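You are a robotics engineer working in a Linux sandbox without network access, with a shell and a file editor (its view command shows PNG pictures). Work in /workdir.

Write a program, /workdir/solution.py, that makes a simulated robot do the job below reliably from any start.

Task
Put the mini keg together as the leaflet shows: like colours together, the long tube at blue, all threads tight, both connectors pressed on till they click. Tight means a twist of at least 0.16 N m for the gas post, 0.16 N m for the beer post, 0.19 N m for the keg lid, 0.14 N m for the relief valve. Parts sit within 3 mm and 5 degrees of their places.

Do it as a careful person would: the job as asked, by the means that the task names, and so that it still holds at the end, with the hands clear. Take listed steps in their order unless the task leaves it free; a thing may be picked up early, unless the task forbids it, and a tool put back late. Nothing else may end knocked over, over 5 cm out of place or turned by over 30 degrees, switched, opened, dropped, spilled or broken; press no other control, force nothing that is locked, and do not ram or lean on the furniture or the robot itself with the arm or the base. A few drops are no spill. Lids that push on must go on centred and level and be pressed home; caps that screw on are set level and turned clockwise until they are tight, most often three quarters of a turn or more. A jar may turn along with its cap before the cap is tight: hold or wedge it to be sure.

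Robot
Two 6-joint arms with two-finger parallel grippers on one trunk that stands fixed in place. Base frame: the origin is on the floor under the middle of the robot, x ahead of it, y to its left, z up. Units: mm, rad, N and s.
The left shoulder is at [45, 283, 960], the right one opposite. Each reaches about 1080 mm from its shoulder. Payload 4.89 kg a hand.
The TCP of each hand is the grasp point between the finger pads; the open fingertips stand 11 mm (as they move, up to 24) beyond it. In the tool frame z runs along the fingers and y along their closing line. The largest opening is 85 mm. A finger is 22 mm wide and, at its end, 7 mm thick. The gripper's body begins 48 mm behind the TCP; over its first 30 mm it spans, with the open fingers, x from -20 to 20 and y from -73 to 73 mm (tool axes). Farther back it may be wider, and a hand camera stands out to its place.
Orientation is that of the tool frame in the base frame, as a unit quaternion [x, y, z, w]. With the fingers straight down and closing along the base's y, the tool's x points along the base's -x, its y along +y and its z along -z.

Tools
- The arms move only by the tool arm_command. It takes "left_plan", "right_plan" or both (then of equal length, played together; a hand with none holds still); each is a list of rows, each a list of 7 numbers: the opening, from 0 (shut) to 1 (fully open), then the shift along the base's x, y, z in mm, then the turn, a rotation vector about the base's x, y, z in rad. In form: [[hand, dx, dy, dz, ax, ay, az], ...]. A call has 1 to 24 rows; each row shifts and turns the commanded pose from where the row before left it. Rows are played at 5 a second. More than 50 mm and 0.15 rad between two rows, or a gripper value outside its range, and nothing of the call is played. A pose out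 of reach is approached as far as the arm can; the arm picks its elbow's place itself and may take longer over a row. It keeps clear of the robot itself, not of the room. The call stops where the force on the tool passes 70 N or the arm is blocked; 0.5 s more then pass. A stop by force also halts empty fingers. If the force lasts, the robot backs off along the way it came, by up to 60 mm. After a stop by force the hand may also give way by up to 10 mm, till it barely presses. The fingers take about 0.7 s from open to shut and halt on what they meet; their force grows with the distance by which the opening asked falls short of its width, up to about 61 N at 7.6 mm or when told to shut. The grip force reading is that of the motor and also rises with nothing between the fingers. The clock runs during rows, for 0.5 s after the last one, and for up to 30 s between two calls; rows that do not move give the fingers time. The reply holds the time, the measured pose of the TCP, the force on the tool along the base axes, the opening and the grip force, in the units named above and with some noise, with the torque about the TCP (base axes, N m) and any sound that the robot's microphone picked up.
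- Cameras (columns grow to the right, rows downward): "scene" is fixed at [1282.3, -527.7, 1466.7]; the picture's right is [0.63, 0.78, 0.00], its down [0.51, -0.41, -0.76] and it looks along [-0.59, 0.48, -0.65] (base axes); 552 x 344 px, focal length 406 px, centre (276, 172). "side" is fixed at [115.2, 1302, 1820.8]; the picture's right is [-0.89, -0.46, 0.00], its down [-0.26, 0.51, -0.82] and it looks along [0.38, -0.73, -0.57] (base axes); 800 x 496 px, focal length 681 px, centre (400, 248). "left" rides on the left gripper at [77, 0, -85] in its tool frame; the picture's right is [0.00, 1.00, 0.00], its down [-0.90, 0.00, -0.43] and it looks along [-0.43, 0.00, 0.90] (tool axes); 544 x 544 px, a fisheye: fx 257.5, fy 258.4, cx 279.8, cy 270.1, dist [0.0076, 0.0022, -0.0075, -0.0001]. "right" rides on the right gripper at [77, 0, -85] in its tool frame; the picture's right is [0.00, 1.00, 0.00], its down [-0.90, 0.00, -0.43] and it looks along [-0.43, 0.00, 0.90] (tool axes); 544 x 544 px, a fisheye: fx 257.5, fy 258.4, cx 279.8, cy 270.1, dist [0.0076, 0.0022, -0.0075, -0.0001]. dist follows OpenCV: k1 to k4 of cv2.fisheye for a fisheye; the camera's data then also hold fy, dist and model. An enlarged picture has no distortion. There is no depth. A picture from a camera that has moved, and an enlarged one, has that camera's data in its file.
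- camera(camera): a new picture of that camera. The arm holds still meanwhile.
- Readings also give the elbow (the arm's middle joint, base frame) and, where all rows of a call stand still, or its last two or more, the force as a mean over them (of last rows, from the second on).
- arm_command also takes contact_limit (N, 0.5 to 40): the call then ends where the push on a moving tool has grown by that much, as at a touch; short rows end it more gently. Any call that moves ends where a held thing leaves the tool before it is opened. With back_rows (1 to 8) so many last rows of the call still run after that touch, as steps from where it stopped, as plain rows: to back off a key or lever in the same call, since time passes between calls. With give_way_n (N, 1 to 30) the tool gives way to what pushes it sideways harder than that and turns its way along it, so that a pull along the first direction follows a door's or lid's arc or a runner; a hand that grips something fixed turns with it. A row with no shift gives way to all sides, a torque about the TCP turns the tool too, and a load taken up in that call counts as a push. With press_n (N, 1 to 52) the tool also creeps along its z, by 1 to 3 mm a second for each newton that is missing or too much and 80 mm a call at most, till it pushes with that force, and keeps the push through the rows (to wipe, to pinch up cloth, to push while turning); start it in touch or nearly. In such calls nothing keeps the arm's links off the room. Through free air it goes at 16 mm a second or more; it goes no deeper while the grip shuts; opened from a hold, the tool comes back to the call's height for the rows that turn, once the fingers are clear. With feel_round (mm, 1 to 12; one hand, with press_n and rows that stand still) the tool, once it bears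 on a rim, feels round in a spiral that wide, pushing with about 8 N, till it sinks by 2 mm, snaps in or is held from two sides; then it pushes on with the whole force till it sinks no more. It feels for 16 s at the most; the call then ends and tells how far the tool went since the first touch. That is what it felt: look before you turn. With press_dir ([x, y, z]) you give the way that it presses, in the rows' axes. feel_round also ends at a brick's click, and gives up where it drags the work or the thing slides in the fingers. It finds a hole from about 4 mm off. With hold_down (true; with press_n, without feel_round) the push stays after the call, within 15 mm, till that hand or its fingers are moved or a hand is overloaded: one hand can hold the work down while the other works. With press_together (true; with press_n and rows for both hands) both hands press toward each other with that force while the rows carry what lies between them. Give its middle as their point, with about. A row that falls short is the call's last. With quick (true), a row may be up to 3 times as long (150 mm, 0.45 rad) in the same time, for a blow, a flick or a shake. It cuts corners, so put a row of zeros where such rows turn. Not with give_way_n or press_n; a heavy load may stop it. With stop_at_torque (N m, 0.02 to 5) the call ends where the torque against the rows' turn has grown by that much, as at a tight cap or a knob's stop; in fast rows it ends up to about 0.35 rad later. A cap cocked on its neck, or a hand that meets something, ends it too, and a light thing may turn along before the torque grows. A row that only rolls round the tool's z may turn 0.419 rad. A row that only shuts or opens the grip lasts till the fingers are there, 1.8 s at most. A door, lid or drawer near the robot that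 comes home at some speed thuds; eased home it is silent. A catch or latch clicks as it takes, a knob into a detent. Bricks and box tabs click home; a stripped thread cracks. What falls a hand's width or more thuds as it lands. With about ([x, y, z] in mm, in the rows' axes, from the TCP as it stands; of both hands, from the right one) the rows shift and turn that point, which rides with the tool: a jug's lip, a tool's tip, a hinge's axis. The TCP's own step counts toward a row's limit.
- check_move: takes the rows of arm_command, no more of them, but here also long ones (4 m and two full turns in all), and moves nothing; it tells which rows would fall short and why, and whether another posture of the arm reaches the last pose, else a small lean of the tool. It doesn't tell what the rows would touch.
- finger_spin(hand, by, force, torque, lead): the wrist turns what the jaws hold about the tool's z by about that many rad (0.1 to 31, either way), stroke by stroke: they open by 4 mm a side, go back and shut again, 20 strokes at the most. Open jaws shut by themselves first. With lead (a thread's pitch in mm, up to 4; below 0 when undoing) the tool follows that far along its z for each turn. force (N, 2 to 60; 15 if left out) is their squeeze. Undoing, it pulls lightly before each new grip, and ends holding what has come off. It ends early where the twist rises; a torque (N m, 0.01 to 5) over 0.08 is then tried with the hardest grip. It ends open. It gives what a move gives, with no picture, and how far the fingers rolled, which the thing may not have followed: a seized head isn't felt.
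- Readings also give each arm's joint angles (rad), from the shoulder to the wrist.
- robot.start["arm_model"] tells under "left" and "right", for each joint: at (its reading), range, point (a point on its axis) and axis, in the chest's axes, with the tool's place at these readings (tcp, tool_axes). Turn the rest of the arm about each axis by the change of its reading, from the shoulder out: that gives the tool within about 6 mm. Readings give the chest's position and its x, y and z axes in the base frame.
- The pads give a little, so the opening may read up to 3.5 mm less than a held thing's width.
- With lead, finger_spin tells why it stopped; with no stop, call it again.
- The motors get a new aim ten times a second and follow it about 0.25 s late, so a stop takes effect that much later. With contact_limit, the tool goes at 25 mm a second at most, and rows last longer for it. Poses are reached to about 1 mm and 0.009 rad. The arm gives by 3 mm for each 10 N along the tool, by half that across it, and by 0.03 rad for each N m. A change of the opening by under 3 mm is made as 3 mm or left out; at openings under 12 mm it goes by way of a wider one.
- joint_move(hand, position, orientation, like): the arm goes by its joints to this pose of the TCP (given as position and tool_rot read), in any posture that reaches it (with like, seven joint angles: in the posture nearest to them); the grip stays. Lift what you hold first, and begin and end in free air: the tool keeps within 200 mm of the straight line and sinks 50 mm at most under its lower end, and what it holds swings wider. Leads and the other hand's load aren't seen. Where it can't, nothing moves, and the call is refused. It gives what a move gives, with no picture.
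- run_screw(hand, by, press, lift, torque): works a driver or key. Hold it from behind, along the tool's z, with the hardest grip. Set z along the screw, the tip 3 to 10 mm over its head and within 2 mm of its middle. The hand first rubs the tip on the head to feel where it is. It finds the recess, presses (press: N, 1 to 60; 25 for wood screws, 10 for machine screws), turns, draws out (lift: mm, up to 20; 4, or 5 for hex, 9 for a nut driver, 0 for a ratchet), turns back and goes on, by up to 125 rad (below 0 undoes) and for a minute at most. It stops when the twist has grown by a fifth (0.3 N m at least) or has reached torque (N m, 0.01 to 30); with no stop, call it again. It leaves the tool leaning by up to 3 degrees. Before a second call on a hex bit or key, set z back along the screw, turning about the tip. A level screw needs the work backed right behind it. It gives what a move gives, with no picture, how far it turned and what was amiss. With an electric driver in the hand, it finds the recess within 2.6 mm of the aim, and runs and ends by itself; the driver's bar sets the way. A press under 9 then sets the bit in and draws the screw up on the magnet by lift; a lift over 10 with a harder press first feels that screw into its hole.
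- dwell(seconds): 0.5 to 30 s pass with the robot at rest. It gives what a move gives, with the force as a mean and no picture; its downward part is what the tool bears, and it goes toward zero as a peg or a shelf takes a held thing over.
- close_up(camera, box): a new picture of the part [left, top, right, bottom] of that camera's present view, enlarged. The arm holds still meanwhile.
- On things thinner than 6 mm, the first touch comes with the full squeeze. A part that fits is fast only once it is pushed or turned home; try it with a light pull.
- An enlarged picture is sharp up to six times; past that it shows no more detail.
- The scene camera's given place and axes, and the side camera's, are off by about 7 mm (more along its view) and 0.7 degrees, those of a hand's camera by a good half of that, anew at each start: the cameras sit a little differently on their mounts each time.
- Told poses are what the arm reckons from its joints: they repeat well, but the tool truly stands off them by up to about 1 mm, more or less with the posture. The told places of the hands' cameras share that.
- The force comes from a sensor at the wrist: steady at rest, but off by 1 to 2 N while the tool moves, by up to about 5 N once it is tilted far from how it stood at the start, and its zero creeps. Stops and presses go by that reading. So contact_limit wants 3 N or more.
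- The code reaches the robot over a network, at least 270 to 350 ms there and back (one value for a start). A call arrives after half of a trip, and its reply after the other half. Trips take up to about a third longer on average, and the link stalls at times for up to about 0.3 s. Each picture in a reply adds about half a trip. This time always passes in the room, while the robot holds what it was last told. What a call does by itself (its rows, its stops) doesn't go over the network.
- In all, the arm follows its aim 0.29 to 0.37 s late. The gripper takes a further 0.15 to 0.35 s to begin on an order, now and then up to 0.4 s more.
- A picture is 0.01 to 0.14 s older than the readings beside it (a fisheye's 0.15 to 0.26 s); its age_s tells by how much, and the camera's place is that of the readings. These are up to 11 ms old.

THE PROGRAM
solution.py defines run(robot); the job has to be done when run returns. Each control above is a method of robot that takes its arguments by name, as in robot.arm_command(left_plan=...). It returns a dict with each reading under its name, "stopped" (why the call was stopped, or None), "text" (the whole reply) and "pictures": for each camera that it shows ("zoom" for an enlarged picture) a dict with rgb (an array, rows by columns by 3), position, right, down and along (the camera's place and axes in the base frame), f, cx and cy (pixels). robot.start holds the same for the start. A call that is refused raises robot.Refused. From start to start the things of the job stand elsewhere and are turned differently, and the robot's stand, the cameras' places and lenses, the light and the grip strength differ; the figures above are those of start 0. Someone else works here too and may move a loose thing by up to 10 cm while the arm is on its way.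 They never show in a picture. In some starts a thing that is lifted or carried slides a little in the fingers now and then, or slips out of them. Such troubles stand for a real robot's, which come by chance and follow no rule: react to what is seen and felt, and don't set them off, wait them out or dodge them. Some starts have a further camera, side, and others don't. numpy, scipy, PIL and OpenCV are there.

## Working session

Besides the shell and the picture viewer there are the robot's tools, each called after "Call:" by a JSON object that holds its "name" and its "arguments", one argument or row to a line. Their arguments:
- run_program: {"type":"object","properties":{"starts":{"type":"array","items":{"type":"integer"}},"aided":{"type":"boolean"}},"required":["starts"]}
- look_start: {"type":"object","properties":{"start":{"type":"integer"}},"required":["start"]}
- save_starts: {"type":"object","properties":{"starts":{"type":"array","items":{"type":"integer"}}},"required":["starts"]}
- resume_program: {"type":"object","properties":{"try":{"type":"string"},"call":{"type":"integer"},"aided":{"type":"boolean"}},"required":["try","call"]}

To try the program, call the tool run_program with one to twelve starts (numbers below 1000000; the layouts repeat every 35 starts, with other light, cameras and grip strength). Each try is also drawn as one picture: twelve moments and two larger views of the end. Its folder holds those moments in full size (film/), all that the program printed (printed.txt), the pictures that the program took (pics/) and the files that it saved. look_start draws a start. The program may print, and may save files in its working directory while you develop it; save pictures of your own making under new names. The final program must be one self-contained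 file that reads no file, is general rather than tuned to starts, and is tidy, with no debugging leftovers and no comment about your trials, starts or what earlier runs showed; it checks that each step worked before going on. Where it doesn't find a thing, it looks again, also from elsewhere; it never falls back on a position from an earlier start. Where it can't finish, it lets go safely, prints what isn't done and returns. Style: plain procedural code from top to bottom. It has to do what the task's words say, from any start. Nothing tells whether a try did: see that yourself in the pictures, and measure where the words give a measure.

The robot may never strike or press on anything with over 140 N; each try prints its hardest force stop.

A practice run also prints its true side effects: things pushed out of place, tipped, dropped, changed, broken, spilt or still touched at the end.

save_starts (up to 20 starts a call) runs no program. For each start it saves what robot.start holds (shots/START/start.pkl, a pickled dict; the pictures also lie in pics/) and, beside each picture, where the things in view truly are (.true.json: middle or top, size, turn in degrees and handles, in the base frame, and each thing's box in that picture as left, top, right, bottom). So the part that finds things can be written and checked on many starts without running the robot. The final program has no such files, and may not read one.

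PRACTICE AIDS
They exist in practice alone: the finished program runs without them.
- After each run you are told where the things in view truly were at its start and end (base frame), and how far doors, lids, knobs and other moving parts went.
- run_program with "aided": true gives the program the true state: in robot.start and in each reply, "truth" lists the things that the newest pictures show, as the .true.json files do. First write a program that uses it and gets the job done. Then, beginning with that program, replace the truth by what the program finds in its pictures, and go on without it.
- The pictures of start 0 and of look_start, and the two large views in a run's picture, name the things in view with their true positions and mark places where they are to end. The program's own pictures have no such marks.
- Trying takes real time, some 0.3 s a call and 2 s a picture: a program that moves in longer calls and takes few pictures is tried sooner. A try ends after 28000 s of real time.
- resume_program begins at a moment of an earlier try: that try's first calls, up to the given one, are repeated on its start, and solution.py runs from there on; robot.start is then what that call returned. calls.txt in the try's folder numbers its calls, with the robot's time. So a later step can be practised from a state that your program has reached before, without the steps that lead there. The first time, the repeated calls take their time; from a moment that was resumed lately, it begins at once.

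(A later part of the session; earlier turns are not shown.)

```bash
cd /workdir && cat src/1_base.py src/3_robot.py
```

```text
"""Puts the mini keg together: dip tubes, poppets, posts, lid, relief valve, connectors.

Lengths are in mm, angles in rad. A pose is a 4 x 4 matrix. A part's frame has its
origin in the middle of its lower end and z along its axis, upward when it is fitted.
"""
import collections
import itertools

import cv2
import numpy as np
from scipy import ndimage
from scipy.spatial import cKDTree
from scipy.spatial.transform import Rotation

UP = np.array([0.0, 0.0, 1.0])
DEG = np.pi / 180


# ---------------------------------------------------------------- geometry

def unit(v):
    return v / np.maximum(np.linalg.norm(v, axis=-1, keepdims=True), 1e-9)


def length(v):
    return np.linalg.norm(v, axis=-1)


def dot(a, b):
    return np.sum(a * b, axis=-1)


def ramp(x, zero, one):
    return np.clip((x - zero) / (one - zero), 0, 1)


def frame(place=(0, 0, 0), turn=(0, 0, 0)):
    """Poses from places and rotation vectors, one or many."""
    place, turn = np.broadcast_arrays(np.asarray(place, float), np.asarray(turn, float))
    poses = np.zeros(place.shape[:-1] + (4, 4))
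    matrices = Rotation.from_rotvec(turn.reshape(-1, 3).copy()).as_matrix()
    poses[..., :3, :3] = matrices.reshape(place.shape[:-1] + (3, 3))
    poses[..., :3, 3] = place
    poses[..., 3, 3] = 1
    return poses


def about(axis, angle):
    """Poses that only turn, about the axis number 0, 1 or 2."""
    return frame(turn=np.multiply.outer(angle, np.eye(3)[axis]))


def shifted(pose, shift):
    return frame(shift) @ pose


def carry(pose, points):
    """Points given in a pose's frame, in the frame that the pose is given in."""
    return points @ np.swapaxes(pose[..., :3, :3], -1, -2) + pose[..., None, :3, 3]


def point(pose, local):
    return pose[..., :3, :3] @ np.asarray(local, float) + pose[..., :3, 3]


def turn_between(first, second):
    turn = second[..., :3, :3] @ np.swapaxes(first[..., :3, :3], -1, -2)
    return Rotation.from_matrix(turn).as_rotvec()


def lean(pose):
    return np.arccos(np.clip(pose[..., 2, 2], -1, 1))


def wrap(angle):
    return (angle + np.pi) % (2 * np.pi) - np.pi


def grid(*axes):
    return np.stack(np.meshgrid(*axes, indexing="ij"), axis=-1).reshape(-1, len(axes)).astype(float)


def circle(count):
    return np.arange(count) * 2 * np.pi / count


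inverse = np.linalg.inv


# ---------------------------------------------------------------- the things' shapes

RED, BLUE, GREEN, DARK, MINT, METAL, PLAIN = range(7)
PLATE, PLATE_RADIUS = 140.0, 75.7
GAS_PORT, BEER_PORT, NECK = np.array([(-46, -36, PLATE), (46, -36, PLATE), (0, 28, PLATE)])


def lathe(rows, pose=np.eye(4)):
    """A round body. Rows run from bottom to top: height, radius, paint up to the next row."""
    z, r, paint = np.array(rows, float).T
    run = unit(np.stack([np.diff(r), np.diff(z)], axis=1))
    return {"z": z, "r": r, "paint": paint.astype(int), "run": run, "pose": pose,
            "lengths": np.hypot(np.diff(r), np.diff(z))}


def tube_shape(top):
    return [lathe([(0, 0, DARK), (0, 2.7, METAL), (2, 3.85, METAL), (top - 6.8, 3.85, DARK), (top - 6.6, 4.05, DARK),
                   (top - 4, 4.05, METAL), (top - 3, 3.85, METAL), (top - 3, 6.85, METAL), (top, 6.85, METAL),
                   (top, 2.5, DARK), (top, 0, DARK)])]


def post_shape(paint):
    return [lathe([(0, 0, DARK), (0, 8.6, METAL), (0, 13.5, METAL), (1.1, 13.8, METAL), (11.7, 13.8, METAL),
                   (13.1, 13.6, paint), (19.4, 13.6, METAL), (24.1, 8.5, METAL), (34.1, 8.6, paint),
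                   (36.9, 8.6, METAL), (40, 8.4, METAL), (43, 7, METAL), (43, 2.7, DARK), (43, 0, DARK)])]


def connector_shape(paint, body):
    return [lathe([(0, 0, PLAIN), (0, 9.9, paint), (0, 15.5, paint), (14, 15.5, paint), (14, 12.5, body),
                   (40.5, 12.5, body), (42, 11, body), (42, 0, body)]),
            lathe([(12, 6, METAL), (20, 6, METAL), (20, 3.9, METAL), (34.5, 3.7, METAL), (34.5, 0, METAL)],
                  frame((0, 0, 31), (-np.pi / 2, 0, 0)))]


def poppet_shape():
    return [lathe([(0, 0, METAL), (0, 0.6, METAL), (2.6, 2.1, METAL), (5.5, 2.1, METAL), (5.5, 4.7, METAL),
                   (21.1, 4.7, DARK), (23, 4.8, METAL), (26.1, 2, METAL), (29.1, 2, METAL), (29.1, 0, METAL)])]


def lid_shape():
    return [lathe([(0, 0, PLAIN), (0, 25, METAL), (0, 28.9, PLAIN), (17.3, 28.7, PLAIN), (19, 27.8, PLAIN),
                   (20, 26.2, PLAIN), (20, 4.8, METAL), (29, 4.8, METAL), (30, 4, METAL), (30, 0, METAL)])]


def valve_shape():
    return [lathe([(0, 0, DARK), (0, 5.2, PLAIN), (0, 8, PLAIN), (12.3, 8, GREEN), (12.3, 12.5, GREEN),
                   (24, 12.6, GREEN), (25.2, 11.9, GREEN), (26, 10.6, GREEN), (26, 0, GREEN)])]


def keg_shape():
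    stubs = [lathe([(0, 16.4, paint), (0, 8.8, PLAIN), (14, 8.8, METAL), (14, 4, DARK), (14, 0, DARK)], frame(port))
             for paint, port in ((RED, GAS_PORT), (BLUE, BEER_PORT))]
    return [lathe([(0, 87, PLAIN), (PLATE - 12.4, 84.3, PLAIN), (PLATE, PLATE_RADIUS, METAL), (PLATE, 0, METAL)]),
            lathe([(0, 25, METAL), (14, 25, METAL), (14, 21.7, PLAIN), (14, 0, PLAIN)], frame(NECK))] + stubs


# A part's shape and port, and heights of its lower end over the keg's plate: where it first meets its seat,
# under which it may be let go, to which the hand must be able to take it, where it then rests, and where it ends.
Part = collections.namedtuple("Part", "shape port mouth safe deep loose home")
PARTS = {
    "short tube": Part(tube_shape(43), GAS_PORT, 14, 2.5, 1, -26, -26),
    "long tube": Part(tube_shape(141), BEER_PORT, 14, -89.5, -91, -124, -124),
    "gas poppet": Part(poppet_shape(), GAS_PORT, 17, 15, 10.7, 11.5, 11.5),
    "beer poppet": Part(poppet_shape(), BEER_PORT, 17, 15, 10.7, 11.5, 11.5),
    "gas post": Part(post_shape(RED), GAS_PORT, 41.5, 12.6, 11.2, 6.5, 2),
    "beer post": Part(post_shape(BLUE), BEER_PORT, 41.5, 10, 8.5, 6.5, 2),
    "lid": Part(lid_shape(), NECK, 14, 10.5, 9, 6.7, 1),
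    "valve": Part(valve_shape(), NECK, 31, 28.5, 27, 25.7, 21),
    "gas connector": Part(connector_shape(RED, METAL), GAS_PORT, 45, 41, 39.5, 36.5, 24),
    "beer connector": Part(connector_shape(BLUE, DARK), BEER_PORT, 45, 41, 39.5, 36.5, 24),
}


def inside(shape, points):
    """Which points, given in the shape's frame, lie in it."""
    found = np.zeros(points.shape[:-1], bool)
    for body in shape:
        local = (points - body["pose"][:3, 3]) @ body["pose"][:3, :3]
        heights = body["z"] + 1e-6 * np.arange(len(body["z"]))
        radius = np.interp(local[..., 2], heights, body["r"], left=0, right=0)
        found |= np.hypot(local[..., 0], local[..., 1]) < radius - 0.05
    return found


def hidden(shape, points, eye):
    steps = np.geomspace(0.6, 70, 20)[:, None, None]
    return inside(shape, points + steps * unit(eye - points)).any(axis=0)


def revolve(angle, radial, axial):
    return np.stack(np.broadcast_arrays(radial * np.cos(angle), radial * np.sin(angle), axial), axis=-1)


def along_profile(body, spacing, most=1000):
    """Even steps along a body's profile: segment number, height, radius."""
    counts = np.minimum(np.round(body["lengths"] / spacing + 0.3), most).astype(int)
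    segment = np.repeat(np.arange(len(counts)), counts)
    share = np.concatenate([(np.arange(n) + 0.5) / max(n, 1) for n in counts])
    return (segment, body["z"][segment] + share * np.diff(body["z"])[segment],
            body["r"][segment] + share * np.diff(body["r"])[segment])


def round_rings(radii, spacing):
    """Even steps round circles: circle number, angle."""
    counts = np.ceil(2 * np.pi * radii / spacing).astype(int)
    return np.repeat(np.arange(len(counts)), counts), np.concatenate([circle(n) for n in counts if n])


def skin(shape, spacing):
    """Points spread over a shape's surface, with their normals and paints."""
    pieces = []
    for body in shape:
        segment, z, r = along_profile(body, spacing)
        ring, angle = round_rings(r, spacing)
        run = body["run"][segment[ring]]
        pieces.append((carry(body["pose"], revolve(angle, r[ring], z[ring])),
                       revolve(angle, run[:, 1], -run[:, 0]) @ body["pose"][:3, :3].T,
                       body["paint"][segment[ring]]))
    points, normals, paints = (np.concatenate(column) for column in zip(*pieces))
    bare = ~inside(shape, points + 0.5 * normals)
    return points[bare], normals[bare], paints[bare]


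def paint_marks(shape):
    """Some points of each paint on a shape, with normals and paints."""
    points, normals, paints = skin(shape, 1.5)
    paints = np.minimum(paints, METAL)
    shuffled = np.random.default_rng(0).permutation(len(paints))
    chosen = np.concatenate([shuffled[paints[shuffled] == paint][:120 if paint == METAL else 50] for paint in set(paints)])
    return points[chosen], normals[chosen], paints[chosen]


def outline(shape, eye, spacing):
    """The edges that a shape shows to an eye: points, tangents, a way across, the paints on both sides."""
    pieces = []
    for body in shape:
        local_eye = point(inverse(body["pose"]), eye)
        ring, angle = round_rings(body["r"], spacing)
        points = revolve(angle, body["r"][ring], body["z"][ring])
        facing, across, paints = [], [], []
        for segment in (ring - 1, ring):
            real = (segment >= 0) & (segment < len(body["run"]))
            run = body["run"][segment * real]
            facing.append(real & (dot(revolve(angle, run[:, 1], -run[:, 0]), unit(local_eye - points)) > 0.02))
            across.append(revolve(angle, run[:, 0], run[:, 1]) * facing[-1][:, None])
            paints.append(np.where(facing[-1], body["paint"][segment * real], PLAIN))
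        shows = (facing[0] | facing[1]) & ((paints[0] != paints[1]) | (dot(across[0], across[1]) < 0.75))
        rims = [x[shows] for x in (points, revolve(angle + np.pi / 2, 1, 0), across[0] + across[1],
                                   np.stack(paints, axis=1))]

        segment, z, r = along_profile(body, spacing, 20)
        outward, upward = body["run"][segment, 1], -body["run"][segment, 0]
        graze = (outward * r + upward * (z - local_eye[2])) / (outward * length(local_eye[:2]) + 1e-9)
        keep = np.tile(np.flatnonzero((abs(graze) < 1) & (outward > 0.05)), 2)
        sign = np.repeat([-1, 1], len(keep) // 2)
        angle = np.arctan2(local_eye[1], local_eye[0]) + sign * np.arccos(graze[keep])
        flanks = [revolve(angle, r[keep], z[keep]), revolve(angle, -upward[keep], outward[keep]),
                  revolve(angle, outward[keep], upward[keep]),
                  np.stack([body["paint"][segment[keep]], np.full(len(keep), PLAIN)], axis=1)]
        axes = body["pose"][:3, :3].T
        for points, tangents, across, paints in (rims, flanks):
            pieces.append((carry(body["pose"], points), tangents @ axes, across @ axes, paints))
    columns = [np.concatenate(column) for column in zip(*pieces)]
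    seen = ~hidden(shape, columns[0], eye)
    return [column[seen] for column in columns]


def straight_edges(ends, eye, count, paints):
    """Straight edges, given by their ends, in the form that outline gives."""
    points = np.linspace(ends[:, 0], ends[:, 1], count, axis=1).reshape(-1, 3)
    tangents = np.repeat(unit(ends[:, 1] - ends[:, 0]), count, axis=0)
    return points, tangents, unit(np.cross(tangents, eye - points)), np.tile(paints, (len(points), 1))


# ---------------------------------------------------------------- the arms

HANDS = ("left", "right")
OTHER = {"left": "right", "right": "left"}
SIDE = {"left": 1, "right": -1}
UPPER_ARM, FOREARM, WRIST_OFFSET, WRIST_LINK, HAND_LENGTH = 425.0, 392.0, 134.0, 100.0, 242.0
WIDEST = 85.0
DOWNWARD = about(1, np.pi)
CAMERA_MOUNT = frame((77, 0, -85), (0, -np.arcsin(0.43), 0)) @ about(2, np.pi / 2)

cell = {}  # all that is known of the robot and the things on the table


class GivingUp(Exception):
    """The job cannot be finished; the message tells why."""


def shoulder(hand):
    return np.add(cell["reading"]["chest position"], (60, 420 * SIDE[hand], 0))


def posture(hand, poses):
    """For tool poses: the angles pan, pitch, sway and roll, the arm's stretch, and the wrist's joints."""
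    along = poses[..., :3, 2]
    centre = poses[..., :3, 3] - HAND_LENGTH * along
    way = centre - shoulder(hand)
    pan = np.arctan2(way[..., 1], way[..., 0]) + SIDE[hand] * np.arcsin(np.minimum(WRIST_OFFSET / length(way[..., :2]), 1))
    out, left = revolve(pan, 1, 0), revolve(pan + np.pi / 2, 1, 0)
    link = unit(np.cross(along, left))
    angles = np.stack([pan, -np.arctan2(link[..., 2], dot(link, out)), np.arcsin(np.clip(dot(along, left), -1, 1)),
                       np.arctan2(dot(link, poses[..., :3, 1]), -dot(link, poses[..., :3, 0]))], axis=-1)
    bend = centre - WRIST_LINK * link
    forearm_end = bend + SIDE[hand] * WRIST_OFFSET * left
    return angles, length(forearm_end - shoulder(hand)), np.stack([centre, bend, forearm_end], axis=-2)


def strain(hand, poses):
    """How near poses are to the arm's limits: 0 when easy, 1 or more when out of reach."""
    angles, stretch, _ = posture(hand, poses)
    pan, pitch, sway, roll = np.moveaxis(angles, -1, 0)
    return np.max([0 * pan, (stretch - 760) / 50, (380 - stretch) / 100, (pitch - 0.7) / 0.4, (-pitch - 1.2) / 0.4,
                   (abs(sway) - 0.8) / 0.35, (abs(roll) - 2.5) / 0.35, (abs(pan) - 1.7) / 0.3], axis=0)


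def fingertip(opening):
    """How far the fingertips stand beyond the TCP."""
    return np.sqrt(55.1 ** 2 - (opening / 2 - 6.6) ** 2) - 30.3


def hand_balls(opening):
    """Balls that fill the hand, in the tool frame: rows of x, y, z and radius."""
    half, tip = opening / 2, fingertip(opening)
    finger = np.concatenate([grid((-7.7, -2.6, 2.6, 7.7), [half + 3.3], tip - np.linspace(3.3, 34, 6), [3.3]),
                             grid((-10.9, 10.9), (half, half + 6.6), [tip], [0]),
                             grid((-3, 3), [half + 7], tip - np.array([17, 23]), [5]),
                             grid((-2, 2), [half + 8], tip - np.array([30, 37]), [7]),
                             grid((-12, 0, 12), [half + 7], tip - np.array([50, 62]), [9]),
                             grid((-3, 3), [half + 17], [tip - 55], [9]),
                             grid((-3, 3), [half / 2 + 26], [tip - 82], [19]),
                             [(0, 18, -70, 24)]]
                            + [np.linspace((x, half + 27, tip - 57, 11), (x, half / 8 + 57, tip - 98, 11), 5)
                               for x in (-12, 0, 12)])
    body = [(0, 0, -85, 43), (0, 0, -115, 48), (0, 0, -160, 50), (0, 0, -200, 50), (80, 0, -92, 30), (50, 0, -115, 32)]
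    return np.concatenate([finger, finger * [1, -1, 1, 1], body])


# ---------------------------------------------------------------- keeping clear

TABLE = 740.0
BOARD_SIZE = np.array([260.0, 160.0, 9.0])


def depth_in(oblong, size, points):
    """How far inside an oblong's rim points are, seen from above; below zero outside it."""
    local = (points - oblong[:3, 3]) @ oblong[:3, :2]
    return np.min(size[:2] / 2 - abs(local), axis=-1)


def ground(points, radius=0.0):
    """The height of the table or board under points."""
    raised = np.zeros(np.shape(points)[:-1], bool)
    for board in cell["boards"]:
        raised = raised | (depth_in(board, BOARD_SIZE, points) > -radius)
    return TABLE + BOARD_SIZE[2] * raised


def support(points, radius=0.0):
    """The height of what a part would rest on: the ground or the keg's plate."""
    over_keg = length((points - cell["things"]["keg"]["pose"][:3, 3])[..., :2]) < PLATE_RADIUS
    return np.where(over_keg, TABLE + PLATE, ground(points, radius))


def known_clouds(without):
    """Points on all that is known to stand on the table, but for some things."""
    return cell["fixtures"] + [carry(thing["pose"], thing["cloud"]) for name, thing in cell["things"].items()
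                               if name not in without and thing["pose"] is not None]


def obstacles(hand, without=()):
    """A search tree of points on everything that a hand has to keep off."""
    idle = tool_pose(OTHER[hand])
    column = revolve(circle(16)[:, None], 120, np.arange(-30, 330, 40)).reshape(-1, 3)
    clouds = [column + idle[:3, 3], column + posture(OTHER[hand], idle)[2][1] - 60 * UP]
    return cKDTree(np.concatenate(clouds + known_clouds(without)), balanced_tree=False)


def clearance(hand, poses, opening, tree, floor=True):
    """For each tool pose, the gap left by hand, wrist and load; at most 40 mm."""
    balls = hand_balls(opening)
    if cell["held"]:
        thing = cell["things"][cell["held"]]
        load = carry(thing["grip"], thing["cloud"][::6])
        balls = np.concatenate([balls, np.column_stack([load, np.zeros(len(load))])])
    return ball_clearance(hand, poses, balls, tree, floor)


def ball_clearance(hand, poses, balls, tree, floor):
    centres = np.concatenate([carry(poses, balls[:, :3]), posture(hand, poses)[2]], axis=-2)
    radii = np.concatenate([balls[:, 3], (72, 72, 72)])
    gaps = np.full(centres.shape[:-1], 40.0)
    for group in (radii < 10, radii >= 10):
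        gaps[..., group] = tree.query(centres[..., group, :], distance_upper_bound=radii[group].max() + 40)[0] - radii[group]
    above = centres[..., 2] - radii - ground(centres, radii)
    return np.minimum(np.minimum(gaps, np.where(floor | (radii >= 10), above, 40)).min(axis=-1), 40)


# ---------------------------------------------------------------- moving

def tool_pose(hand):
    reading = cell["reading"]
    return frame(reading[hand + "_position"], Rotation.from_quat(reading[hand + "_tool_rot"]).as_rotvec())


def heard(sound):
    return any(line.startswith("heard") and sound in line for line in cell["reading"]["text"].splitlines())


def jaw_gap(hand):
    return cell["reading"][hand + "_gripper_width"]


def between(hand, start, goal, shift=40.0, turn=0.14):
    """Poses from one to another, in a straight line, with the wrist's joints turning evenly."""
    angles = posture(hand, np.stack([start, goal]))[0]
    count = int(max(length(goal[:3, 3] - start[:3, 3]) / shift, length(turn_between(start, goal)) / turn)) + 1
    while True:
        steps = np.linspace(angles[0], angles[1], count + 1)
        poses = frame(np.linspace(start[:3, 3], goal[:3, 3], count + 1),
                      Rotation.from_euler("ZYX", steps[:, :3]).as_rotvec()) @ DOWNWARD @ about(2, steps[:, 3])
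        if length(turn_between(poses[:-1], poses[1:])).max() <= turn:
            return poses
        count += 1


def play(hand, steps, **options):
    """Plays rows of shifts and turns; tells why they were stopped, or None."""
    rows = [[cell["opening"][hand] / WIDEST] + [float(value) for value in step] for step in steps]
    for first in range(0, len(rows), 24):
        cell["reading"] = cell["robot"].arm_command(**{hand + "_plan": rows[first:first + 24]}, **options)
        if cell["reading"]["stopped"]:
            cell["aim"][hand] = tool_pose(hand)
            break
    return cell["reading"]["stopped"]


def move(hand, *goals, speed=40.0, rest=0, **options):
    """Moves through poses by `speed` mm a row, then stands for `rest` rows.

    The arm turns in steps of about a degree, so turns count from the last aim, not from the reading.
    """
    here, steps = tool_pose(hand), []
    if length(turn_between(here, cell["aim"][hand])) < 0.03:
        here[:3, :3] = cell["aim"][hand][:3, :3]
    for start, goal in zip((here,) + goals, goals):
        poses = between(hand, start, goal, speed)
        steps += [np.zeros(6)] * bool(steps)
        steps += list(np.column_stack([np.diff(poses[:, :3, 3], axis=0), turn_between(poses[:-1], poses[1:])]))
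    cell["aim"][hand] = goals[-1]
    return play(hand, steps + [np.zeros(6)] * rest, **options)


def nudge(hand, shift, speed=15.0, rest=0, **options):
    """Shifts the tool without turning it."""
    count = int(length(shift) / speed) + 1
    return play(hand, [np.append(shift / count, np.zeros(3))] * count + [np.zeros(6)] * rest, **options)


def steer(hand, spot, target):
    """Shifts the tool till a spot that rides with it is as near a target as the arm's steps allow; gives the miss."""
    for tolerance in (0.4, 0.55, 0.7, 0.8, np.inf):
        miss = target - point(tool_pose(hand), spot)
        if length(miss[:2]) < tolerance and abs(miss[2]) < tolerance + 0.15:
            break
        if nudge(hand, miss, speed=5, rest=1, contact_limit=10):
            break
    return length(miss)


def set_jaws(hand, opening):
    cell["opening"][hand] = float(np.clip(opening, 0, WIDEST))
    play(hand, np.zeros((3, 6)))


def route(hand, goal):
    """Corner poses of a free way to a goal, or None. A narrow way is taken only where there is no roomy one."""
    start, tree = tool_pose(hand), obstacles(hand)
    opening = max(jaw_gap(hand), cell["opening"][hand])
    margins = clearance(hand, np.stack([start, goal]), opening, tree) - 2
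    if margins[1] < -1.7:
        return None
    heights = np.arange(min(start[2, 3], goal[2, 3]) + 40, TABLE + 480, 50)
    for room, (height, pull) in itertools.product((22, 9), [(0, 0)] + list(itertools.product(heights, (0, 60, 150)))):
        corners = [goal]
        if height:
            corners = [shifted(end, max(height - end[2, 3], 0) * UP + pull * unit((shoulder(hand) - end[:3, 3]) * (1, 1, 0)))
                       for end in (start, goal) if pull or height > end[2, 3]] + corners
        poses = np.concatenate([between(hand, a, b, 15, 0.12) for a, b in zip([start] + corners, corners)])
        if strain(hand, poses).max() > max(1.05, strain(hand, start) + 0.01):
            continue
        gone = np.cumsum(np.append(0, length(np.diff(point(poses, (80, 0, 0)), axis=0))))
        needed = np.minimum(np.minimum(margins[0] + room * gone / 150, margins[1] + room * (gone[-1] - gone) / 150), room)
        if np.all(clearance(hand, poses, opening, tree) >= needed):
            return corners
    return None


def park(hand):
    home = frame(shoulder(hand) + (380, 20 * SIDE[hand], 150)) @ DOWNWARD
    if length(tool_pose(hand)[:3, 3] - home[:3, 3]) > 10:
        move(hand, *(route(hand, home) or [shifted(tool_pose(hand), 100 * UP), home]))


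def travel(hand, goal, rest=0):
    """Takes the hand round all obstacles to a pose; tells whether it got there."""
    park(OTHER[hand])
    corners = route(hand, goal)
    if corners is None:
        return False
    move(hand, *corners, speed=32 if cell["held"] else 48, rest=rest)
    reached = tool_pose(hand)
    return length(reached[:3, 3] - goal[:3, 3]) < 5 and length(turn_between(reached, goal)) < 0.03


# ---------------------------------------------------------------- looking

def snapshot(hand, target, radius):
    """An enlarged picture, by a hand's camera, of what lies within a radius of a point."""
    tool, lens = tool_pose(hand), cell["lens"][hand]
    lens["pose"] = tool @ cell["mount"][hand]
    size = np.array(lens["rgb"].shape[1::-1])
    half = np.clip(radius * pixels_per_mm(lens, target), size[0] / 12, size[0] / 3)
    middle = np.clip(project(lens, target), half, size - half)
    box = [int(value) for value in (*(middle - half), *(middle + half))]
    picture = cell["robot"].close_up(camera=hand, box=box)["pictures"]["zoom"]
    aim = inverse(tool @ CAMERA_MOUNT) @ camera_pose(picture)
    aim[:3, 3] = 0
    view = make_view(picture, lens["pose"] @ aim, cell["cast"][hand])
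    view.update(hand=hand, tool=tool, opening=jaw_gap(hand))
    balls = hand_balls(view["opening"])
    balls = balls[balls[:, 2] > -80]
    blot(view["free"], view, carry(tool, balls[:, :3]), balls[:, 3] + 0.5, 0)
    pad = grid((-11.2, 11.2), (-0.35, 7), (0, -38)) + (0, view["opening"] / 2, fingertip(view["opening"]))
    for corners in (pad, pad * (1, -1, 1)):
        cv2.fillConvexPoly(view["free"], cv2.convexHull(np.rint(project(view, carry(tool, corners))).astype(np.int32)), 0)
    view["beside fingers"] = view["free"].copy()
    if cell["held"]:
        thing = cell["things"][cell["held"]]
        blot(view["free"], view, carry(tool @ thing["grip"], thing["cloud"]), 1.5, 0)
    return view


def pad_edges(view, eye):
    """The straight edges of the finger pads, in the tool frame, in the form that outline gives."""
    half, tip = view["opening"] / 2, fingertip(view["opening"])
    ends = np.array([[(-10.9, 0, -5), (-10.9, 0, -36)], [(-6, 0, 0), (6, 0, 0)], [(10.9, 6.6, -5), (10.9, 6.6, -36)],
                     [(10.9, 1.4, -5), (10.9, 1.4, -36)], [(10.05, 1, -2.3), (10.05, 5.6, -2.3)],
                     [(10.9, 2.5, -37.3), (10.9, 6, -37.3)], [(-10.9, 0.5, -37.3), (-10.9, 3, -37.3)]]) + (0, half, tip)
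    return straight_edges(np.concatenate([ends, ends * (1, -1, 1)]), eye, 10, (PLAIN, PLAIN))


def find_pads(views):
    """The tool's pose as pictures of its fingers show it, and how well it fits."""
    middle, spread = np.array([0, 0, 5.0]), np.array([8, 8, 8, 0.008, 0.008, 0.008])
    guesses = views[0]["tool"] @ frame(grid((-6, 0, 6), (-6, 0, 6), (-7, 0, 7)) @ CAMERA_MOUNT[:3, :3].T)
    rough = max((fit(views, pad_edges, guess, middle, spread, (4, 2, 1)) for guess in guesses), key=lambda found: found[1])
    return fit(views, pad_edges, rough[0], middle, 3 * spread, (1, 0.7, 0.7))


def calibrate(hand):
    """Finds how the camera truly sits on its hand, from pictures of the fingers."""
    views = []
    for opening in (17, WIDEST):
        set_jaws(hand, opening)
        play(hand, np.zeros((2, 6)))
        views.append(snapshot(hand, point(tool_pose(hand), (0, 0, 0)), 55))
    for view in views:
        view["pose"] = views[0]["tool"] @ inverse(view["tool"]) @ view["pose"]
        view["free"][:] = 1
    seen, match = find_pads(views)
    if match > 0.2:
        cell["mount"][hand] = inverse(seen) @ views[0]["tool"] @ cell["mount"][hand]
    return match > 0.2


def viewpoints(hand, target, distance, wish):
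    """Tool poses from which the hand's camera sees a point, best first; wish prices the ways of looking."""
    turns = grid(circle(18), np.array([-15, 0, 15, 30, 45]) * DEG, np.array([-25, 0, 25]) * DEG)
    poses = about(2, turns[:, 0]) @ about(1, turns[:, 1]) @ about(0, turns[:, 2]) @ DOWNWARD
    sight = point(about(1, -(18 if distance < 250 else 5) * DEG), UP)
    poses = frame(target) @ poses @ frame(-cell["mount"][hand][:3, 3] - distance * sight)
    poses = poses[strain(hand, poses) < 0.95]
    ways = poses[:, :3, :3] @ sight
    swing = abs(posture(hand, poses)[0] - posture(hand, tool_pose(hand))[0])[:, 1:].sum(axis=1)
    order = np.argsort(wish(ways) + 0.08 * swing + 0.2 * strain(hand, poses))
    tree = obstacles(hand)
    for pose, way in zip(poses[order], ways[order]):
        line_of_sight = target - np.outer(np.arange(50, distance, 10), way)
        if clearance(hand, pose, WIDEST, tree) > 20 and tree.query(line_of_sight)[0].min() > 18:
            yield pose


def look(hand, target, distance, radius, others=(), slant=20 * DEG):
    """Pictures a point from above, at a slant and from another side than the other views; None if it can't."""
    def wish(ways):
        price = abs(np.arccos(-ways[:, 2]) - slant)
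        for view in others:
            price += 2 * np.maximum(2 * slant - length(ways - unit(target - view["pose"][:3, 3])), 0)
        return price

    for pose in itertools.islice(viewpoints(hand, target, distance, wish), 4):
        if travel(hand, pose, rest=2):
            return snapshot(hand, target, radius)
    return None


def nearest_hand(place):
    return min(HANDS, key=lambda hand: length(place - shoulder(hand)))


def describe(name, shape, pose=None):
    cloud = np.concatenate([skin([body], 5 if body["r"].max() > 50 else 2)[0] for body in shape])
    return {"kind": name.split()[-1], "shape": shape, "cloud": cloud, "marks": paint_marks(shape),
            "pose": pose, "askew": False, "failed": [], "not at": [], "put at": []}


def set_up(robot):
    things = {name: describe(name, part.shape) for name, part in PARTS.items()}
    things["keg"] = describe("keg", keg_shape())
    cell.update(robot=robot, reading=robot.start, boards=[], fixtures=[], things=things, fitted={}, held=None,
                opening={hand: WIDEST for hand in HANDS}, mount={hand: CAMERA_MOUNT for hand in HANDS},
                cast={hand: np.zeros(2) for hand in HANDS},
                lens={hand: make_view(robot.start["pictures"][hand], None) for hand in HANDS})
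    cell["aim"] = {hand: tool_pose(hand) for hand in HANDS}
```

```bash
cd /workdir && cat src/5_plan.py src/6_handle.py
```

```text
# ---------------------------------------------------------------- planning grips

# Where the jaws may bear on a part: from and to which distance under its top, and its width there.
GRIP_ZONES = {"tube": [(7.5, 40, 7.7)], "poppet": [(6.5, 24, 9.4)], "post": [(24, 42, 27.4), (2.5, 18.5, 17)],
              "lid": [(13, 29, 57.8)], "valve": [(2, 13, 25.2), (14.5, 25.5, 16)],
              "connector": [(28.5, 41.5, 31), (2, 27, 25)]}
GRIP_TILTS = np.array([0, 15, 30, 45, 55, 62, 70, 80, 90, 105, 120, 135, 150, -15, -30, -45, -60, -75, -90, -105, -120, -135]) * DEG
PAD_HALF, PAD_LENGTH = 10.9, 37.0


def grips(name, slack):
    """Ways to hold a part: its pose in the tool frame, the jaws' gap shut and open, the tool's tilt and a price."""
    thing = cell["things"][name]
    top = thing["shape"][0]["z"].max()
    body = skin(thing["shape"][:1], 1.5)[0]
    found = []
    for (upper, lower, width), tilt, reach in itertools.product(GRIP_ZONES[thing["kind"]], GRIP_TILTS, (2.9, 3.8, 5.5, 8, 10.9)):
        tip = fingertip(width)
        turn = about(1, np.pi - tilt)
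        deeper = turn[:3, 0] * (-1 if tilt >= 0 else 1)
        heights = np.arange(top - lower - 12, top - upper + 12)
        poses = frame(tip * UP + deeper * (PAD_HALF * abs(np.cos(tilt)) - reach) - np.outer(heights, turn[:3, 2])) @ turn
        x, _, z = np.moveaxis(carry(poses, np.outer(np.arange(top - lower, top - upper, 0.5), UP)), -1, 0)
        firmness = np.clip(np.min([PAD_HALF - abs(x), tip - z, z - tip + PAD_LENGTH], axis=0), 0, 4).sum(axis=1) / 2
        x, _, z = np.moveaxis(carry(poses, body[abs(body[:, 1]) > width / 2 + 0.6]), -1, 0)
        firmness[np.any((abs(x) < PAD_HALF + 1.8) & (z < tip + 1.8), axis=1)] = 0
        good = np.flatnonzero(firmness >= max(6, min(0.7 * firmness.max(), 32)))
        for index in np.unique(good[[0, len(good) // 2, -1]]) if len(good) else ():
            found.append({"pose": poses[index], "width": width, "opening": max(width, 9) + slack, "tilt": tilt,
                          "price": 25 / min(firmness[index], 45)})
    return found


def hand_gaps(hand, poses, grip, tree):
    """The gaps that a hand leaves, open or shut, to things and to the ground; none where it can't reach."""
    gaps = np.full((2, len(poses)), -1.0)
    balls = np.concatenate([hand_balls(grip["width"]), hand_balls(grip["opening"])[:-6]])
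    centres = carry(poses, balls[:, :3])
    gaps[1] = np.min(centres[..., 2] - balls[:, 3] - support(centres, balls[:, 3] + 1), axis=1)
    usable = (gaps[1] > 0) & (strain(hand, poses) < 1)
    if usable.any():
        gaps[0, usable] = ball_clearance(hand, poses[usable], balls, tree, False)
    return gaps


def cheapest(hand, poses, grip, tree, rise):
    """Of tool poses, the one that is safest to open or shut the jaws at and rise from: its price and itself."""
    gap, _ = hand_gaps(hand, poses, grip, tree)
    effort = np.maximum(strain(hand, poses), strain(hand, shifted(poses, rise * UP)))
    prices = 4 / np.clip(gap, 0.1, 12) + effort ** 2 + 0.05 * abs(posture(hand, poses)[0][:, 1:]).sum(axis=1)
    prices[(gap < 0.7) | (effort >= 1)] = np.inf
    return prices.min(), poses[prices.argmin()]


def levelled(pose):
    """A pose turned about its own axis till its y is level."""
    return pose @ about(2, np.arctan2(pose[2, 1], pose[2, 0]))


def picks(hand, name, pose, choices):
    """The grips with which a hand can take a part that lies at a pose: price, tool pose and grip, best first."""
    barbs = [carry(pose, skin([body], 2)[0]) for body in cell["things"][name]["shape"][1:]]
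    tree = cKDTree(np.concatenate([obstacles(hand, [name]).data] + barbs), balanced_tree=False)
    rolls = levelled(pose) @ about(2, circle(24))
    found = []
    for grip in choices:
        price, tool = cheapest(hand, rolls @ inverse(grip["pose"]), grip, tree, 50)
        if price < np.inf:
            price += 2.5 * cell["things"][name]["failed"].count((hand, grip["tilt"]))
            found.append((price + grip["price"] + 0.3 * abs(tool[2, 1]) + 0.3 * (np.pi - lean(tool)), tool, grip))
    return sorted(found, key=lambda option: option[0])


def seat_pose(name, height):
    return cell["things"]["keg"]["pose"] @ frame(PARTS[name].port + height * UP)


def setting(hand, name, grip, tree):
    """The best way to set a part on its seat with a grip: the price, and the tool's pose when it may let go."""
    part = PARTS[name]
    poses = seat_pose(name, part.deep) @ about(2, circle(36)) @ inverse(grip["pose"])
    price, tool = cheapest(hand, poses, grip, tree, part.mouth - part.deep + 25)
    tip_hidden = cell["things"][name]["kind"] in ("tube", "poppet") and abs(grip["tilt"] - 33 * DEG) < 17 * DEG
    price += tip_hidden * (4 if name.endswith("tube") else 0.7)
    return price + 0.5 * abs(grip["tilt"]) + 2 * (grip["tilt"] < -5 * DEG), tool


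def direct_plan(name, pose):
    """The best pick after which a part can go straight to its seat: price, hand, tool pose and grip."""
    choices = [grip for grip in cell["things"][name]["grips"] if -20 * DEG < grip["tilt"] < 85 * DEG]
    near, best = nearest_hand(pose[:3, 3]), (np.inf, None, None, None)
    for hand, surcharge in ((near, 0), (OTHER[near], 2.5)):
        tree = obstacles(hand, [name])
        for price, tool, grip in picks(hand, name, pose, choices):
            if price + surcharge < best[0]:
                price += surcharge + setting(hand, name, grip, tree)[0]
                best = min(best, (price, hand, tool, grip), key=lambda option: option[0])
    return best


def free_spots(hand, name):
    """Roomy places on the boards within easy reach of a hand, best first."""
    spots = np.concatenate([carry(board, grid(np.arange(-90, 61, 15), np.arange(-40, 41, 20), [0])) for board in cell["boards"]])
    others = np.concatenate(known_clouds([name])[1:])
    room = cKDTree(others[:, :2]).query(spots[:, :2])[0]
    keg_room = length((spots - cell["things"]["keg"]["pose"][:3, 3])[:, :2])
    prices = 0.4 * np.maximum(abs(length(spots - shoulder(hand)) - 640) - 120, 0) - np.minimum(room, 90) - 0.2 * np.minimum(keg_room, 280)
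    for earlier in cell["things"][name]["put at"]:
        prices += 30 * (length(spots - earlier) < 40)
    for _ in range(4):
        best = np.argmin(np.where(room > 30, prices, np.inf))
        yield spots[best]
        prices[length(spots - spots[best]) < 40] = np.inf


def lay_downs(hand, name, grip, spot, ease=0.0):
    """Ways to put a held part down on a spot, upright or else lying: price and tool pose, best first.

    With ease, the tool leans by so much less than it should, and the part topples the rest of the way.
    """
    thing = cell["things"][name]
    tree = obstacles(hand, [name])
    stands = thing["kind"] not in ("tube", "poppet") and abs(grip["tilt"]) < 72 * DEG
    tool_lean = grip["tilt"] if stands else grip["tilt"] - np.copysign(np.pi / 2, grip["tilt"])
    tools = about(2, circle(24)) @ DOWNWARD @ about(1, tool_lean - np.clip(tool_lean, -ease, ease))
    clouds = carry(tools @ grip["pose"], thing["cloud"])
    tools = frame(spot - np.column_stack([clouds[..., :2].mean(axis=1), clouds[..., 2].min(axis=1) - 0.5])) @ tools
    if ease:
        tools = shifted(tools, max(1.5 - hand_gaps(hand, tools, grip, tree)[1].min(), 0) * UP)
    outward = unit((spot - shoulder(hand)) * (1, 1, 0))
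    found = [(cheapest(hand, tool[None], grip, tree, 50)[0] + (not stands) * 2
              + dot((tool @ grip["pose"])[:3, 2], outward), tool) for tool in tools]
    return sorted((option for option in found if option[0] < np.inf), key=lambda option: option[0])


def staging(hand, name, grip):
    """Where to put a part down so that it can be taken afresh for its seat: the price of that, and the tool pose."""
    best = np.inf, None
    for spot in free_spots(hand, name):
        for _, tool in lay_downs(hand, name, grip, spot)[:6:2]:
            price = direct_plan(name, shifted(tool @ grip["pose"], -0.5 * UP))[0]
            best = min(best, (price, tool), key=lambda option: option[0])
            if price < 7:
                return best
    return best


def plan_pick(name, slack):
    """How to take a part: hand, tool pose, grip, and whether it can then go straight to its seat; or None."""
    thing = cell["things"][name]
    thing["grips"] = grips(name, slack)
    near = nearest_hand(thing["pose"][:3, 3])
    direct_price, *direct = direct_plan(name, thing["pose"])
    for hand in (near, OTHER[near]) if direct_price > 9 else ():
        tried = set()
        for price, tool, grip in picks(hand, name, thing["pose"], thing["grips"]):
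            if grip["tilt"] not in tried and price + 5 < direct_price and (len(tried) < 4 or direct_price == np.inf):
                tried.add(grip["tilt"])
                if staging(hand, name, dict(grip, pose=inverse(tool) @ thing["pose"]))[0] + 2 < direct_price:
                    return hand, tool, grip, False
    return (*direct, True) if direct_price < np.inf else None


# ---------------------------------------------------------------- taking and putting down

def standoff(hand, tool, opening):
    """A pose near a grip from which the open hand can go straight in, and to which it can back out."""
    back = -tool[:3, 2]
    ways = unit(np.array([back, UP, back + UP, back * (1, 1, 0.2)]))
    paths = frame(ways[:, None] * np.arange(3, 46, 3)[:, None]) @ tool
    gaps = ball_clearance(hand, paths, hand_balls(opening), obstacles(hand), False)
    return paths[np.argmax(np.minimum(gaps.min(axis=1), 2.5) + 0.03 * gaps[:, -1] - 5 * (strain(hand, paths[:, -1]) > 1)), -1]


def still_there(hand, name):
    """A last look before the jaws go round a part; one that is mostly hidden counts as there."""
    thing = cell["things"][name]
    target = heart(name, thing["pose"])
    view = snapshot(hand, target, 42)
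    others = np.concatenate(known_clouds([name])[1:])
    blot(view["free"], view, others[length(others - view["pose"][:3, 3]) < length(target - view["pose"][:3, 3])], 1.5, 0)
    shown = sample(view["free"], project(view, carry(thing["pose"], thing["cloud"]))[None]).mean()
    spread = np.array([1, 1, 1, 0.01, 0.01, 0.01])
    pose, match = fit([view], shape_edges(thing["shape"], 1), thing["pose"], heart(name, np.eye(4)), spread, (3, 1.5, 0.7))
    print("  still there", name, round(match, 2), round(shown, 2), heart(name, pose) - target)  # DEBUG
    match < 0.2 and keep("there " + name, view, thing["shape"], pose)  # DEBUG
    return match > 0.15 or shown < 0.2


def holds(hand, width):
    return width - 4 < jaw_gap(hand) < width + 2.5


def take(name, hand, tool, grip):
    """Grips a part and lifts it; tells whether the hand then holds it."""
    thing = cell["things"][name]
    opening = grip["opening"]
    start = standoff(hand, tool, opening)
    set_jaws(hand, opening)
    if not travel(hand, start, rest=2) or not still_there(hand, name):
        return False
    near = shifted(tool, 0.1 * (start[:3, 3] - tool[:3, 3]))
    tips = fingertip(grip["width"]) * UP
    if move(hand, near, speed=5, contact_limit=8) or steer(hand, tips, point(tool, tips)) > 2:
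        move(hand, start, speed=15)
        return False
    set_jaws(hand, grip["width"] - 9)
    print("  gripped", name, jaw_gap(hand), cell["reading"][hand + "_wrist_force"], tool_pose(hand)[:3, 3] - tool[:3, 3])  # DEBUG
    if not holds(hand, grip["width"]):
        if jaw_gap(hand) < max(grip["width"] - 7, 2):
            thing["not at"].append(heart(name, thing["pose"]))
        set_jaws(hand, max(opening, jaw_gap(hand) + 6))
        move(hand, start, speed=15)
        return False
    thing.update(grip=squared(inverse(tool_pose(hand)) @ thing["pose"]), width=grip["width"], opening=opening, pose=None)
    cell.update(held=name, holder=hand)
    nudge(hand, 50 * UP, speed=10, rest=2)
    return holds(hand, grip["width"]) and measure_grip(name, [grip_view(hand, name)])


def squared(grip):
    """A part's pose in the tool frame once the jaws have centred it and lined it up."""
    axis = grip[:3, 2]
    pose = frame(turn=np.cross(axis, unit(axis * (1, 0, 1)))) @ grip
    pose[:3, 3] = grip[:3, 3] * (1, 0, 1)
    return pose


def grip_tilt(grip):
    return np.arctan2(grip[0, 2], -grip[2, 2])


def grip_view(hand, name):
    """A picture of a held part, with the camera's pose in the tool frame."""
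    view = snapshot(hand, heart(name, tool_pose(hand) @ cell["things"][name]["grip"]), 40)
    return dict(view, pose=inverse(view["tool"]) @ view["pose"], free=view["beside fingers"])


def fit_in_jaws(views, thing, grip, pinch, freedom):
    """Fits a held part, which can only slide and swing between the pads; gives the match and its pose.

    One camera hardly tells distance, or the lean of so short a thing as a poppet, so these are changed little.
    """
    way = pinch - views[0]["pose"][:3, 3]
    sight = frame(pinch) @ about(1, np.arctan2(way[0], way[2]))
    local = inverse(sight) @ grip

    def edges(_, eye):
        points, tangents, across, paints = outline(thing["shape"], point(inverse(local), eye), 0.7)
        return carry(local, points), tangents @ local[:3, :3].T, across @ local[:3, :3].T, paints

    skew = 0.4 / max(length(grip[:3, 3] - pinch), 25)
    swing = 0.002 if thing["kind"] == "poppet" else 0.05 * freedom
    spread = np.array([freedom, 0.4, 0.3 * freedom, skew, swing, skew])
    moved, match = fit(views, edges, sight, np.zeros(3), spread, (2.5, 1.2, 0.6))
    return match, moved @ local


def find_tip(views, shape, grip):
    """Swings a held tube about its flange till its far end lies where the pictures show it, if they do."""
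    top = shape[0]["z"].max()
    flange = point(grip, top * UP)
    misses = grid(np.arange(-(top // 5), top // 5, 0.5), (-0.8, -0.4, 0, 0.4, 0.8))
    poses = frame(flange, misses @ [(0, 1, 0), np.cross(grip[:3, 2], (0, 1, 0))] / top) @ frame(-flange) @ grip
    columns = outline(shape, point(inverse(grip), views[0]["pose"][:3, 3]), 0.6)
    end = [column[columns[0][:, 2] < 2.1] for column in columns]
    scores = edge_scores(views, lambda *_: end, poses, 1, 3) - 0.04 * np.minimum(abs(misses) / (3, 1), 1).sum(axis=1)
    print("  tip", misses[scores.argmax()], scores.max().round(2), scores[abs(misses[:, 0] - misses[scores.argmax(), 0]) > 2.5].max().round(2))  # DEBUG
    return poses[scores.argmax()] if scores.max() > 0.2 else grip


def measure_grip(name, views):
    """Sees how a part sits in the jaws, also after a slide or a swing; tells whether it is there."""
    thing = cell["things"][name]
    known = squared(thing["grip"])
    pinch = point(known, point(inverse(known), (0, 0, fingertip(thing["width"]) - 5)) * UP)
    match, grip = fit_in_jaws(views, thing, known, pinch, 0.7)
    first = match  # DEBUG
    slips = grid((-4, 0, 4), [0], (-4, 0, 4), [0], np.arange(-3, 4) * 0.035 if name == "long tube" else [0], [0])
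    others = [fit_in_jaws(views[-1:], thing, trial, pinch, 1.5)
              for trial in frame(pinch + slips[:, :3], slips[:, 3:]) @ frame(-pinch) @ known]
    slipped = max(others, key=lambda found: found[0] - 0.004 * length(found[1][:3, 3] - grip[:3, 3]))
    slipped = fit_in_jaws(views, thing, slipped[1], pinch, 0.7)
    if slipped[0] > (1.2 if name == "long tube" else 1.35) * match:
        match, grip = slipped
        print("  SLIPPED")  # DEBUG
    if thing["kind"] == "tube":
        grip = find_tip(views, thing["shape"], grip)
    print("  in hand", name, round(first, 2), round(slipped[0], 2), grip[:3, 3] - known[:3, 3], turn_between(known, grip) / DEG, (turn_between(known, slipped[1])[1] / DEG).round(1))  # DEBUG
    [keep("grip " + name, dict(view, known=known), thing["shape"], grip) for view in views]  # DEBUG
    if match > 0.12:
        thing["grip"] = grip
    held_truth(name)  # DEBUG
    return match > 0.12


def held_grip(name):
    thing = cell["things"][name]
    return {"pose": thing["grip"], "width": thing["width"], "opening": thing["opening"], "tilt": grip_tilt(thing["grip"])}


def let_go(hand):
    """Opens the jaws and backs away from what they held."""
    thing = cell["things"][cell["held"]]
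    thing["pose"] = tool_pose(hand) @ thing["grip"]
    cell["held"] = None
    if thing["kind"] == "poppet":
        set_jaws(hand, thing["width"] + 3.2)
    set_jaws(hand, thing["opening"])
    move(hand, standoff(hand, tool_pose(hand), jaw_gap(hand)), speed=10)


def put_down(hand, name):
    """Leaves a held part on a board, if it can in such a way that the next grip will suit its seat."""
    thing, grip = cell["things"][name], held_grip(name)
    anyhow = (tool for ease in np.arange(0, 91, 15) * DEG for spot in free_spots(hand, name)
              for _, tool in lay_downs(hand, name, grip, spot, ease)[:2])
    for tool in itertools.chain([staging(hand, name, grip)[1]], anyhow):
        if tool is not None and travel(hand, shifted(tool, 30 * UP)):
            if not nudge(hand, -26 * UP, speed=4, contact_limit=5):
                nudge(hand, -8 * UP, speed=0.7, contact_limit=3)
            let_go(hand)
            thing["put at"].append(heart(name, thing["pose"]))
        if not cell["held"] or not holds(hand, grip["width"]):
            return
    raise GivingUp(f"there is no place to put the {name} down")


def shove(name):
    """Pushes a part some way along the ground with the shut fingers, to where it has most room; tells whether it could."""
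    thing = cell["things"][name]
    cloud, middle = carry(thing["pose"], thing["cloud"]), heart(name, thing["pose"])
    hand = nearest_hand(middle)
    tree, others, shut = obstacles(hand), obstacles(hand, [name]), {"width": 0, "opening": 0}
    yaws, tilts = grid(circle(4), (0, 0.6)).T
    options = []
    for angle, rise in itertools.product(circle(24), (2, 5, 11)):
        way = revolve(angle, 1, 0)
        path = cloud[::4] + np.arange(6, 37, 6)[:, None, None] * way
        spot = middle * (1, 1, 0) + (dot(cloud - middle, way).min() - 18) * way + (cloud[:, 2].min() + rise) * UP
        tools = frame(spot + np.outer(PAD_HALF * tilts, UP)) @ about(2, angle + yaws) @ DOWNWARD @ about(1, tilts) @ frame(-fingertip(0) * UP)
        tools = tools[hand_gaps(hand, shifted(tools, 40 * way), shut, others)[0] > 1]
        if len(tools) and spot[2] < cloud[:, 2].max() - 3 and np.all(path[..., 2] > support(path) - 3):
            room = min(others.query(path[-1])[0].min(), 40) - 20 * np.any(path[-1, :, 2] < ground(path[-1], 10) - 3)
            price, tool = cheapest(hand, tools, shut, tree, 45)
            options.append((price - 0.2 * room + 0.003 * length(spot - shoulder(hand) + 80 * way), tool, way))
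    price, tool, way = min(options, key=lambda option: option[0], default=(np.inf, None, None))
    print("  SHOVE", name, price, way)  # DEBUG
    cell["opening"][hand] = 0
    if price == np.inf or not travel(hand, shifted(tool, 45 * UP), rest=4):
        return False
    if not nudge(hand, -45 * UP, speed=5, contact_limit=6):
        nudge(hand, 40 * way, speed=3, contact_limit=8)
    nudge(hand, 45 * UP - 3 * way)
    return True


def move_keg(shift):
    """Lifts the keg a little, by its neck or by the lid once that is on, and sets it down elsewhere.

    The jaws close along the line through the keg's middle, so that it cannot swing between them.
    """
    keg = cell["things"]["keg"]
    width, tips = (57.8, 7) if inside(keg["shape"], NECK + 18 * UP) else (50, 2.7)
    grip = {"width": width, "opening": width + 10}
    yaws, tilts = (grid((-15, 0, 15, 165, 180, 195), (-15, 0, 15)) * DEG).T
    tools = (keg["pose"] @ frame(NECK + np.outer(tips + PAD_HALF * abs(tilts), UP)) @ about(2, yaws)
             @ DOWNWARD @ about(1, tilts) @ frame(-fingertip(width) * UP))
    beside_neck = carry(keg["pose"], keg["cloud"][length((keg["cloud"] - NECK)[:, :2]) > width / 2 + 1])
    tree = cKDTree(np.concatenate(known_clouds(["keg"]) + [beside_neck]))
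    options = [(cheapest(hand, tool[None], grip, tree, 55)[0] + abs(np.sin(yaw)) + abs(tilt), tool, hand)
               for hand in HANDS for tool, yaw, tilt in zip(tools, yaws, tilts)
               if strain(hand, shifted(tool, shift + 55 * UP)) < 1]
    price, tool, hand = min(options, key=lambda option: option[0], default=(np.inf, None, None))
    print("  move keg", shift, price, hand)  # DEBUG
    if price == np.inf:
        return
    set_jaws(hand, grip["opening"])
    if not travel(hand, shifted(tool, 55 * UP), rest=2):
        return
    tool = inverse(keg["pose"]) @ tool
    if sight_keg(hand, NECK, keg["shape"]) and not nudge(hand, -51 * UP, speed=5, contact_limit=6):
        steer(hand, np.zeros(3), (keg["pose"] @ tool)[:3, 3])
        set_jaws(hand, width - 9)
        if holds(hand, width):
            start = tool_pose(hand)[:3, 3]
            nudge(hand, 9 * UP, speed=3, rest=2)
            nudge(hand, shift, speed=5, contact_limit=10)
            nudge(hand, (start - tool_pose(hand)[:3, 3] - 1.5) * UP, speed=2, contact_limit=12)
            keg["pose"] = shifted(keg["pose"], (tool_pose(hand)[:3, 3] - start) * (1, 1, 0))
    back_off(hand)
    find_keg_again()
    tell(cell["robot"], "keg")  # DEBUG


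def back_off(hand):
    set_jaws(hand, jaw_gap(hand) + 10)
    nudge(hand, 55 * UP, speed=10)


def keg_strain(shifts):
    """For shifts of the keg, how hard its farthest port would be to reach from straight above."""
    over_ports = carry(cell["things"]["keg"]["pose"], np.array([GAS_PORT + 112 * UP, BEER_PORT + 112 * UP, NECK + 90 * UP]))
    tools = frame(over_ports + shifts[:, None]) @ DOWNWARD
    return np.min([strain(hand, tools) for hand in HANDS], axis=0).max(axis=1)


def draw_keg_near():
    """Moves the keg, no farther than needed, to where all its ports can be reached from above."""
    for _ in range(3):
        if keg_strain(np.zeros((1, 3))) < 0.9:
            return
        centre = cell["things"]["keg"]["pose"][:3, 3]
        shifts = grid(*[np.arange(-200, 201, 5)] * 2, [0])
        others = np.concatenate(known_clouds(["keg"]) + [carry(board, board_edges(None, UP)[0]) for board in cell["boards"]])
        room = cKDTree(others[:, :2]).query(centre[:2] + np.multiply.outer((0.4, 0.7, 1), shifts[:, :2]))[0].min(axis=0) - 87
        prices = length(shifts) + 2 * np.maximum(60 - room, 0) + 1000 * (np.maximum(keg_strain(shifts) - 0.7, 0) + (room < 8))
        move_keg(shifts[prices.argmin()])
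```

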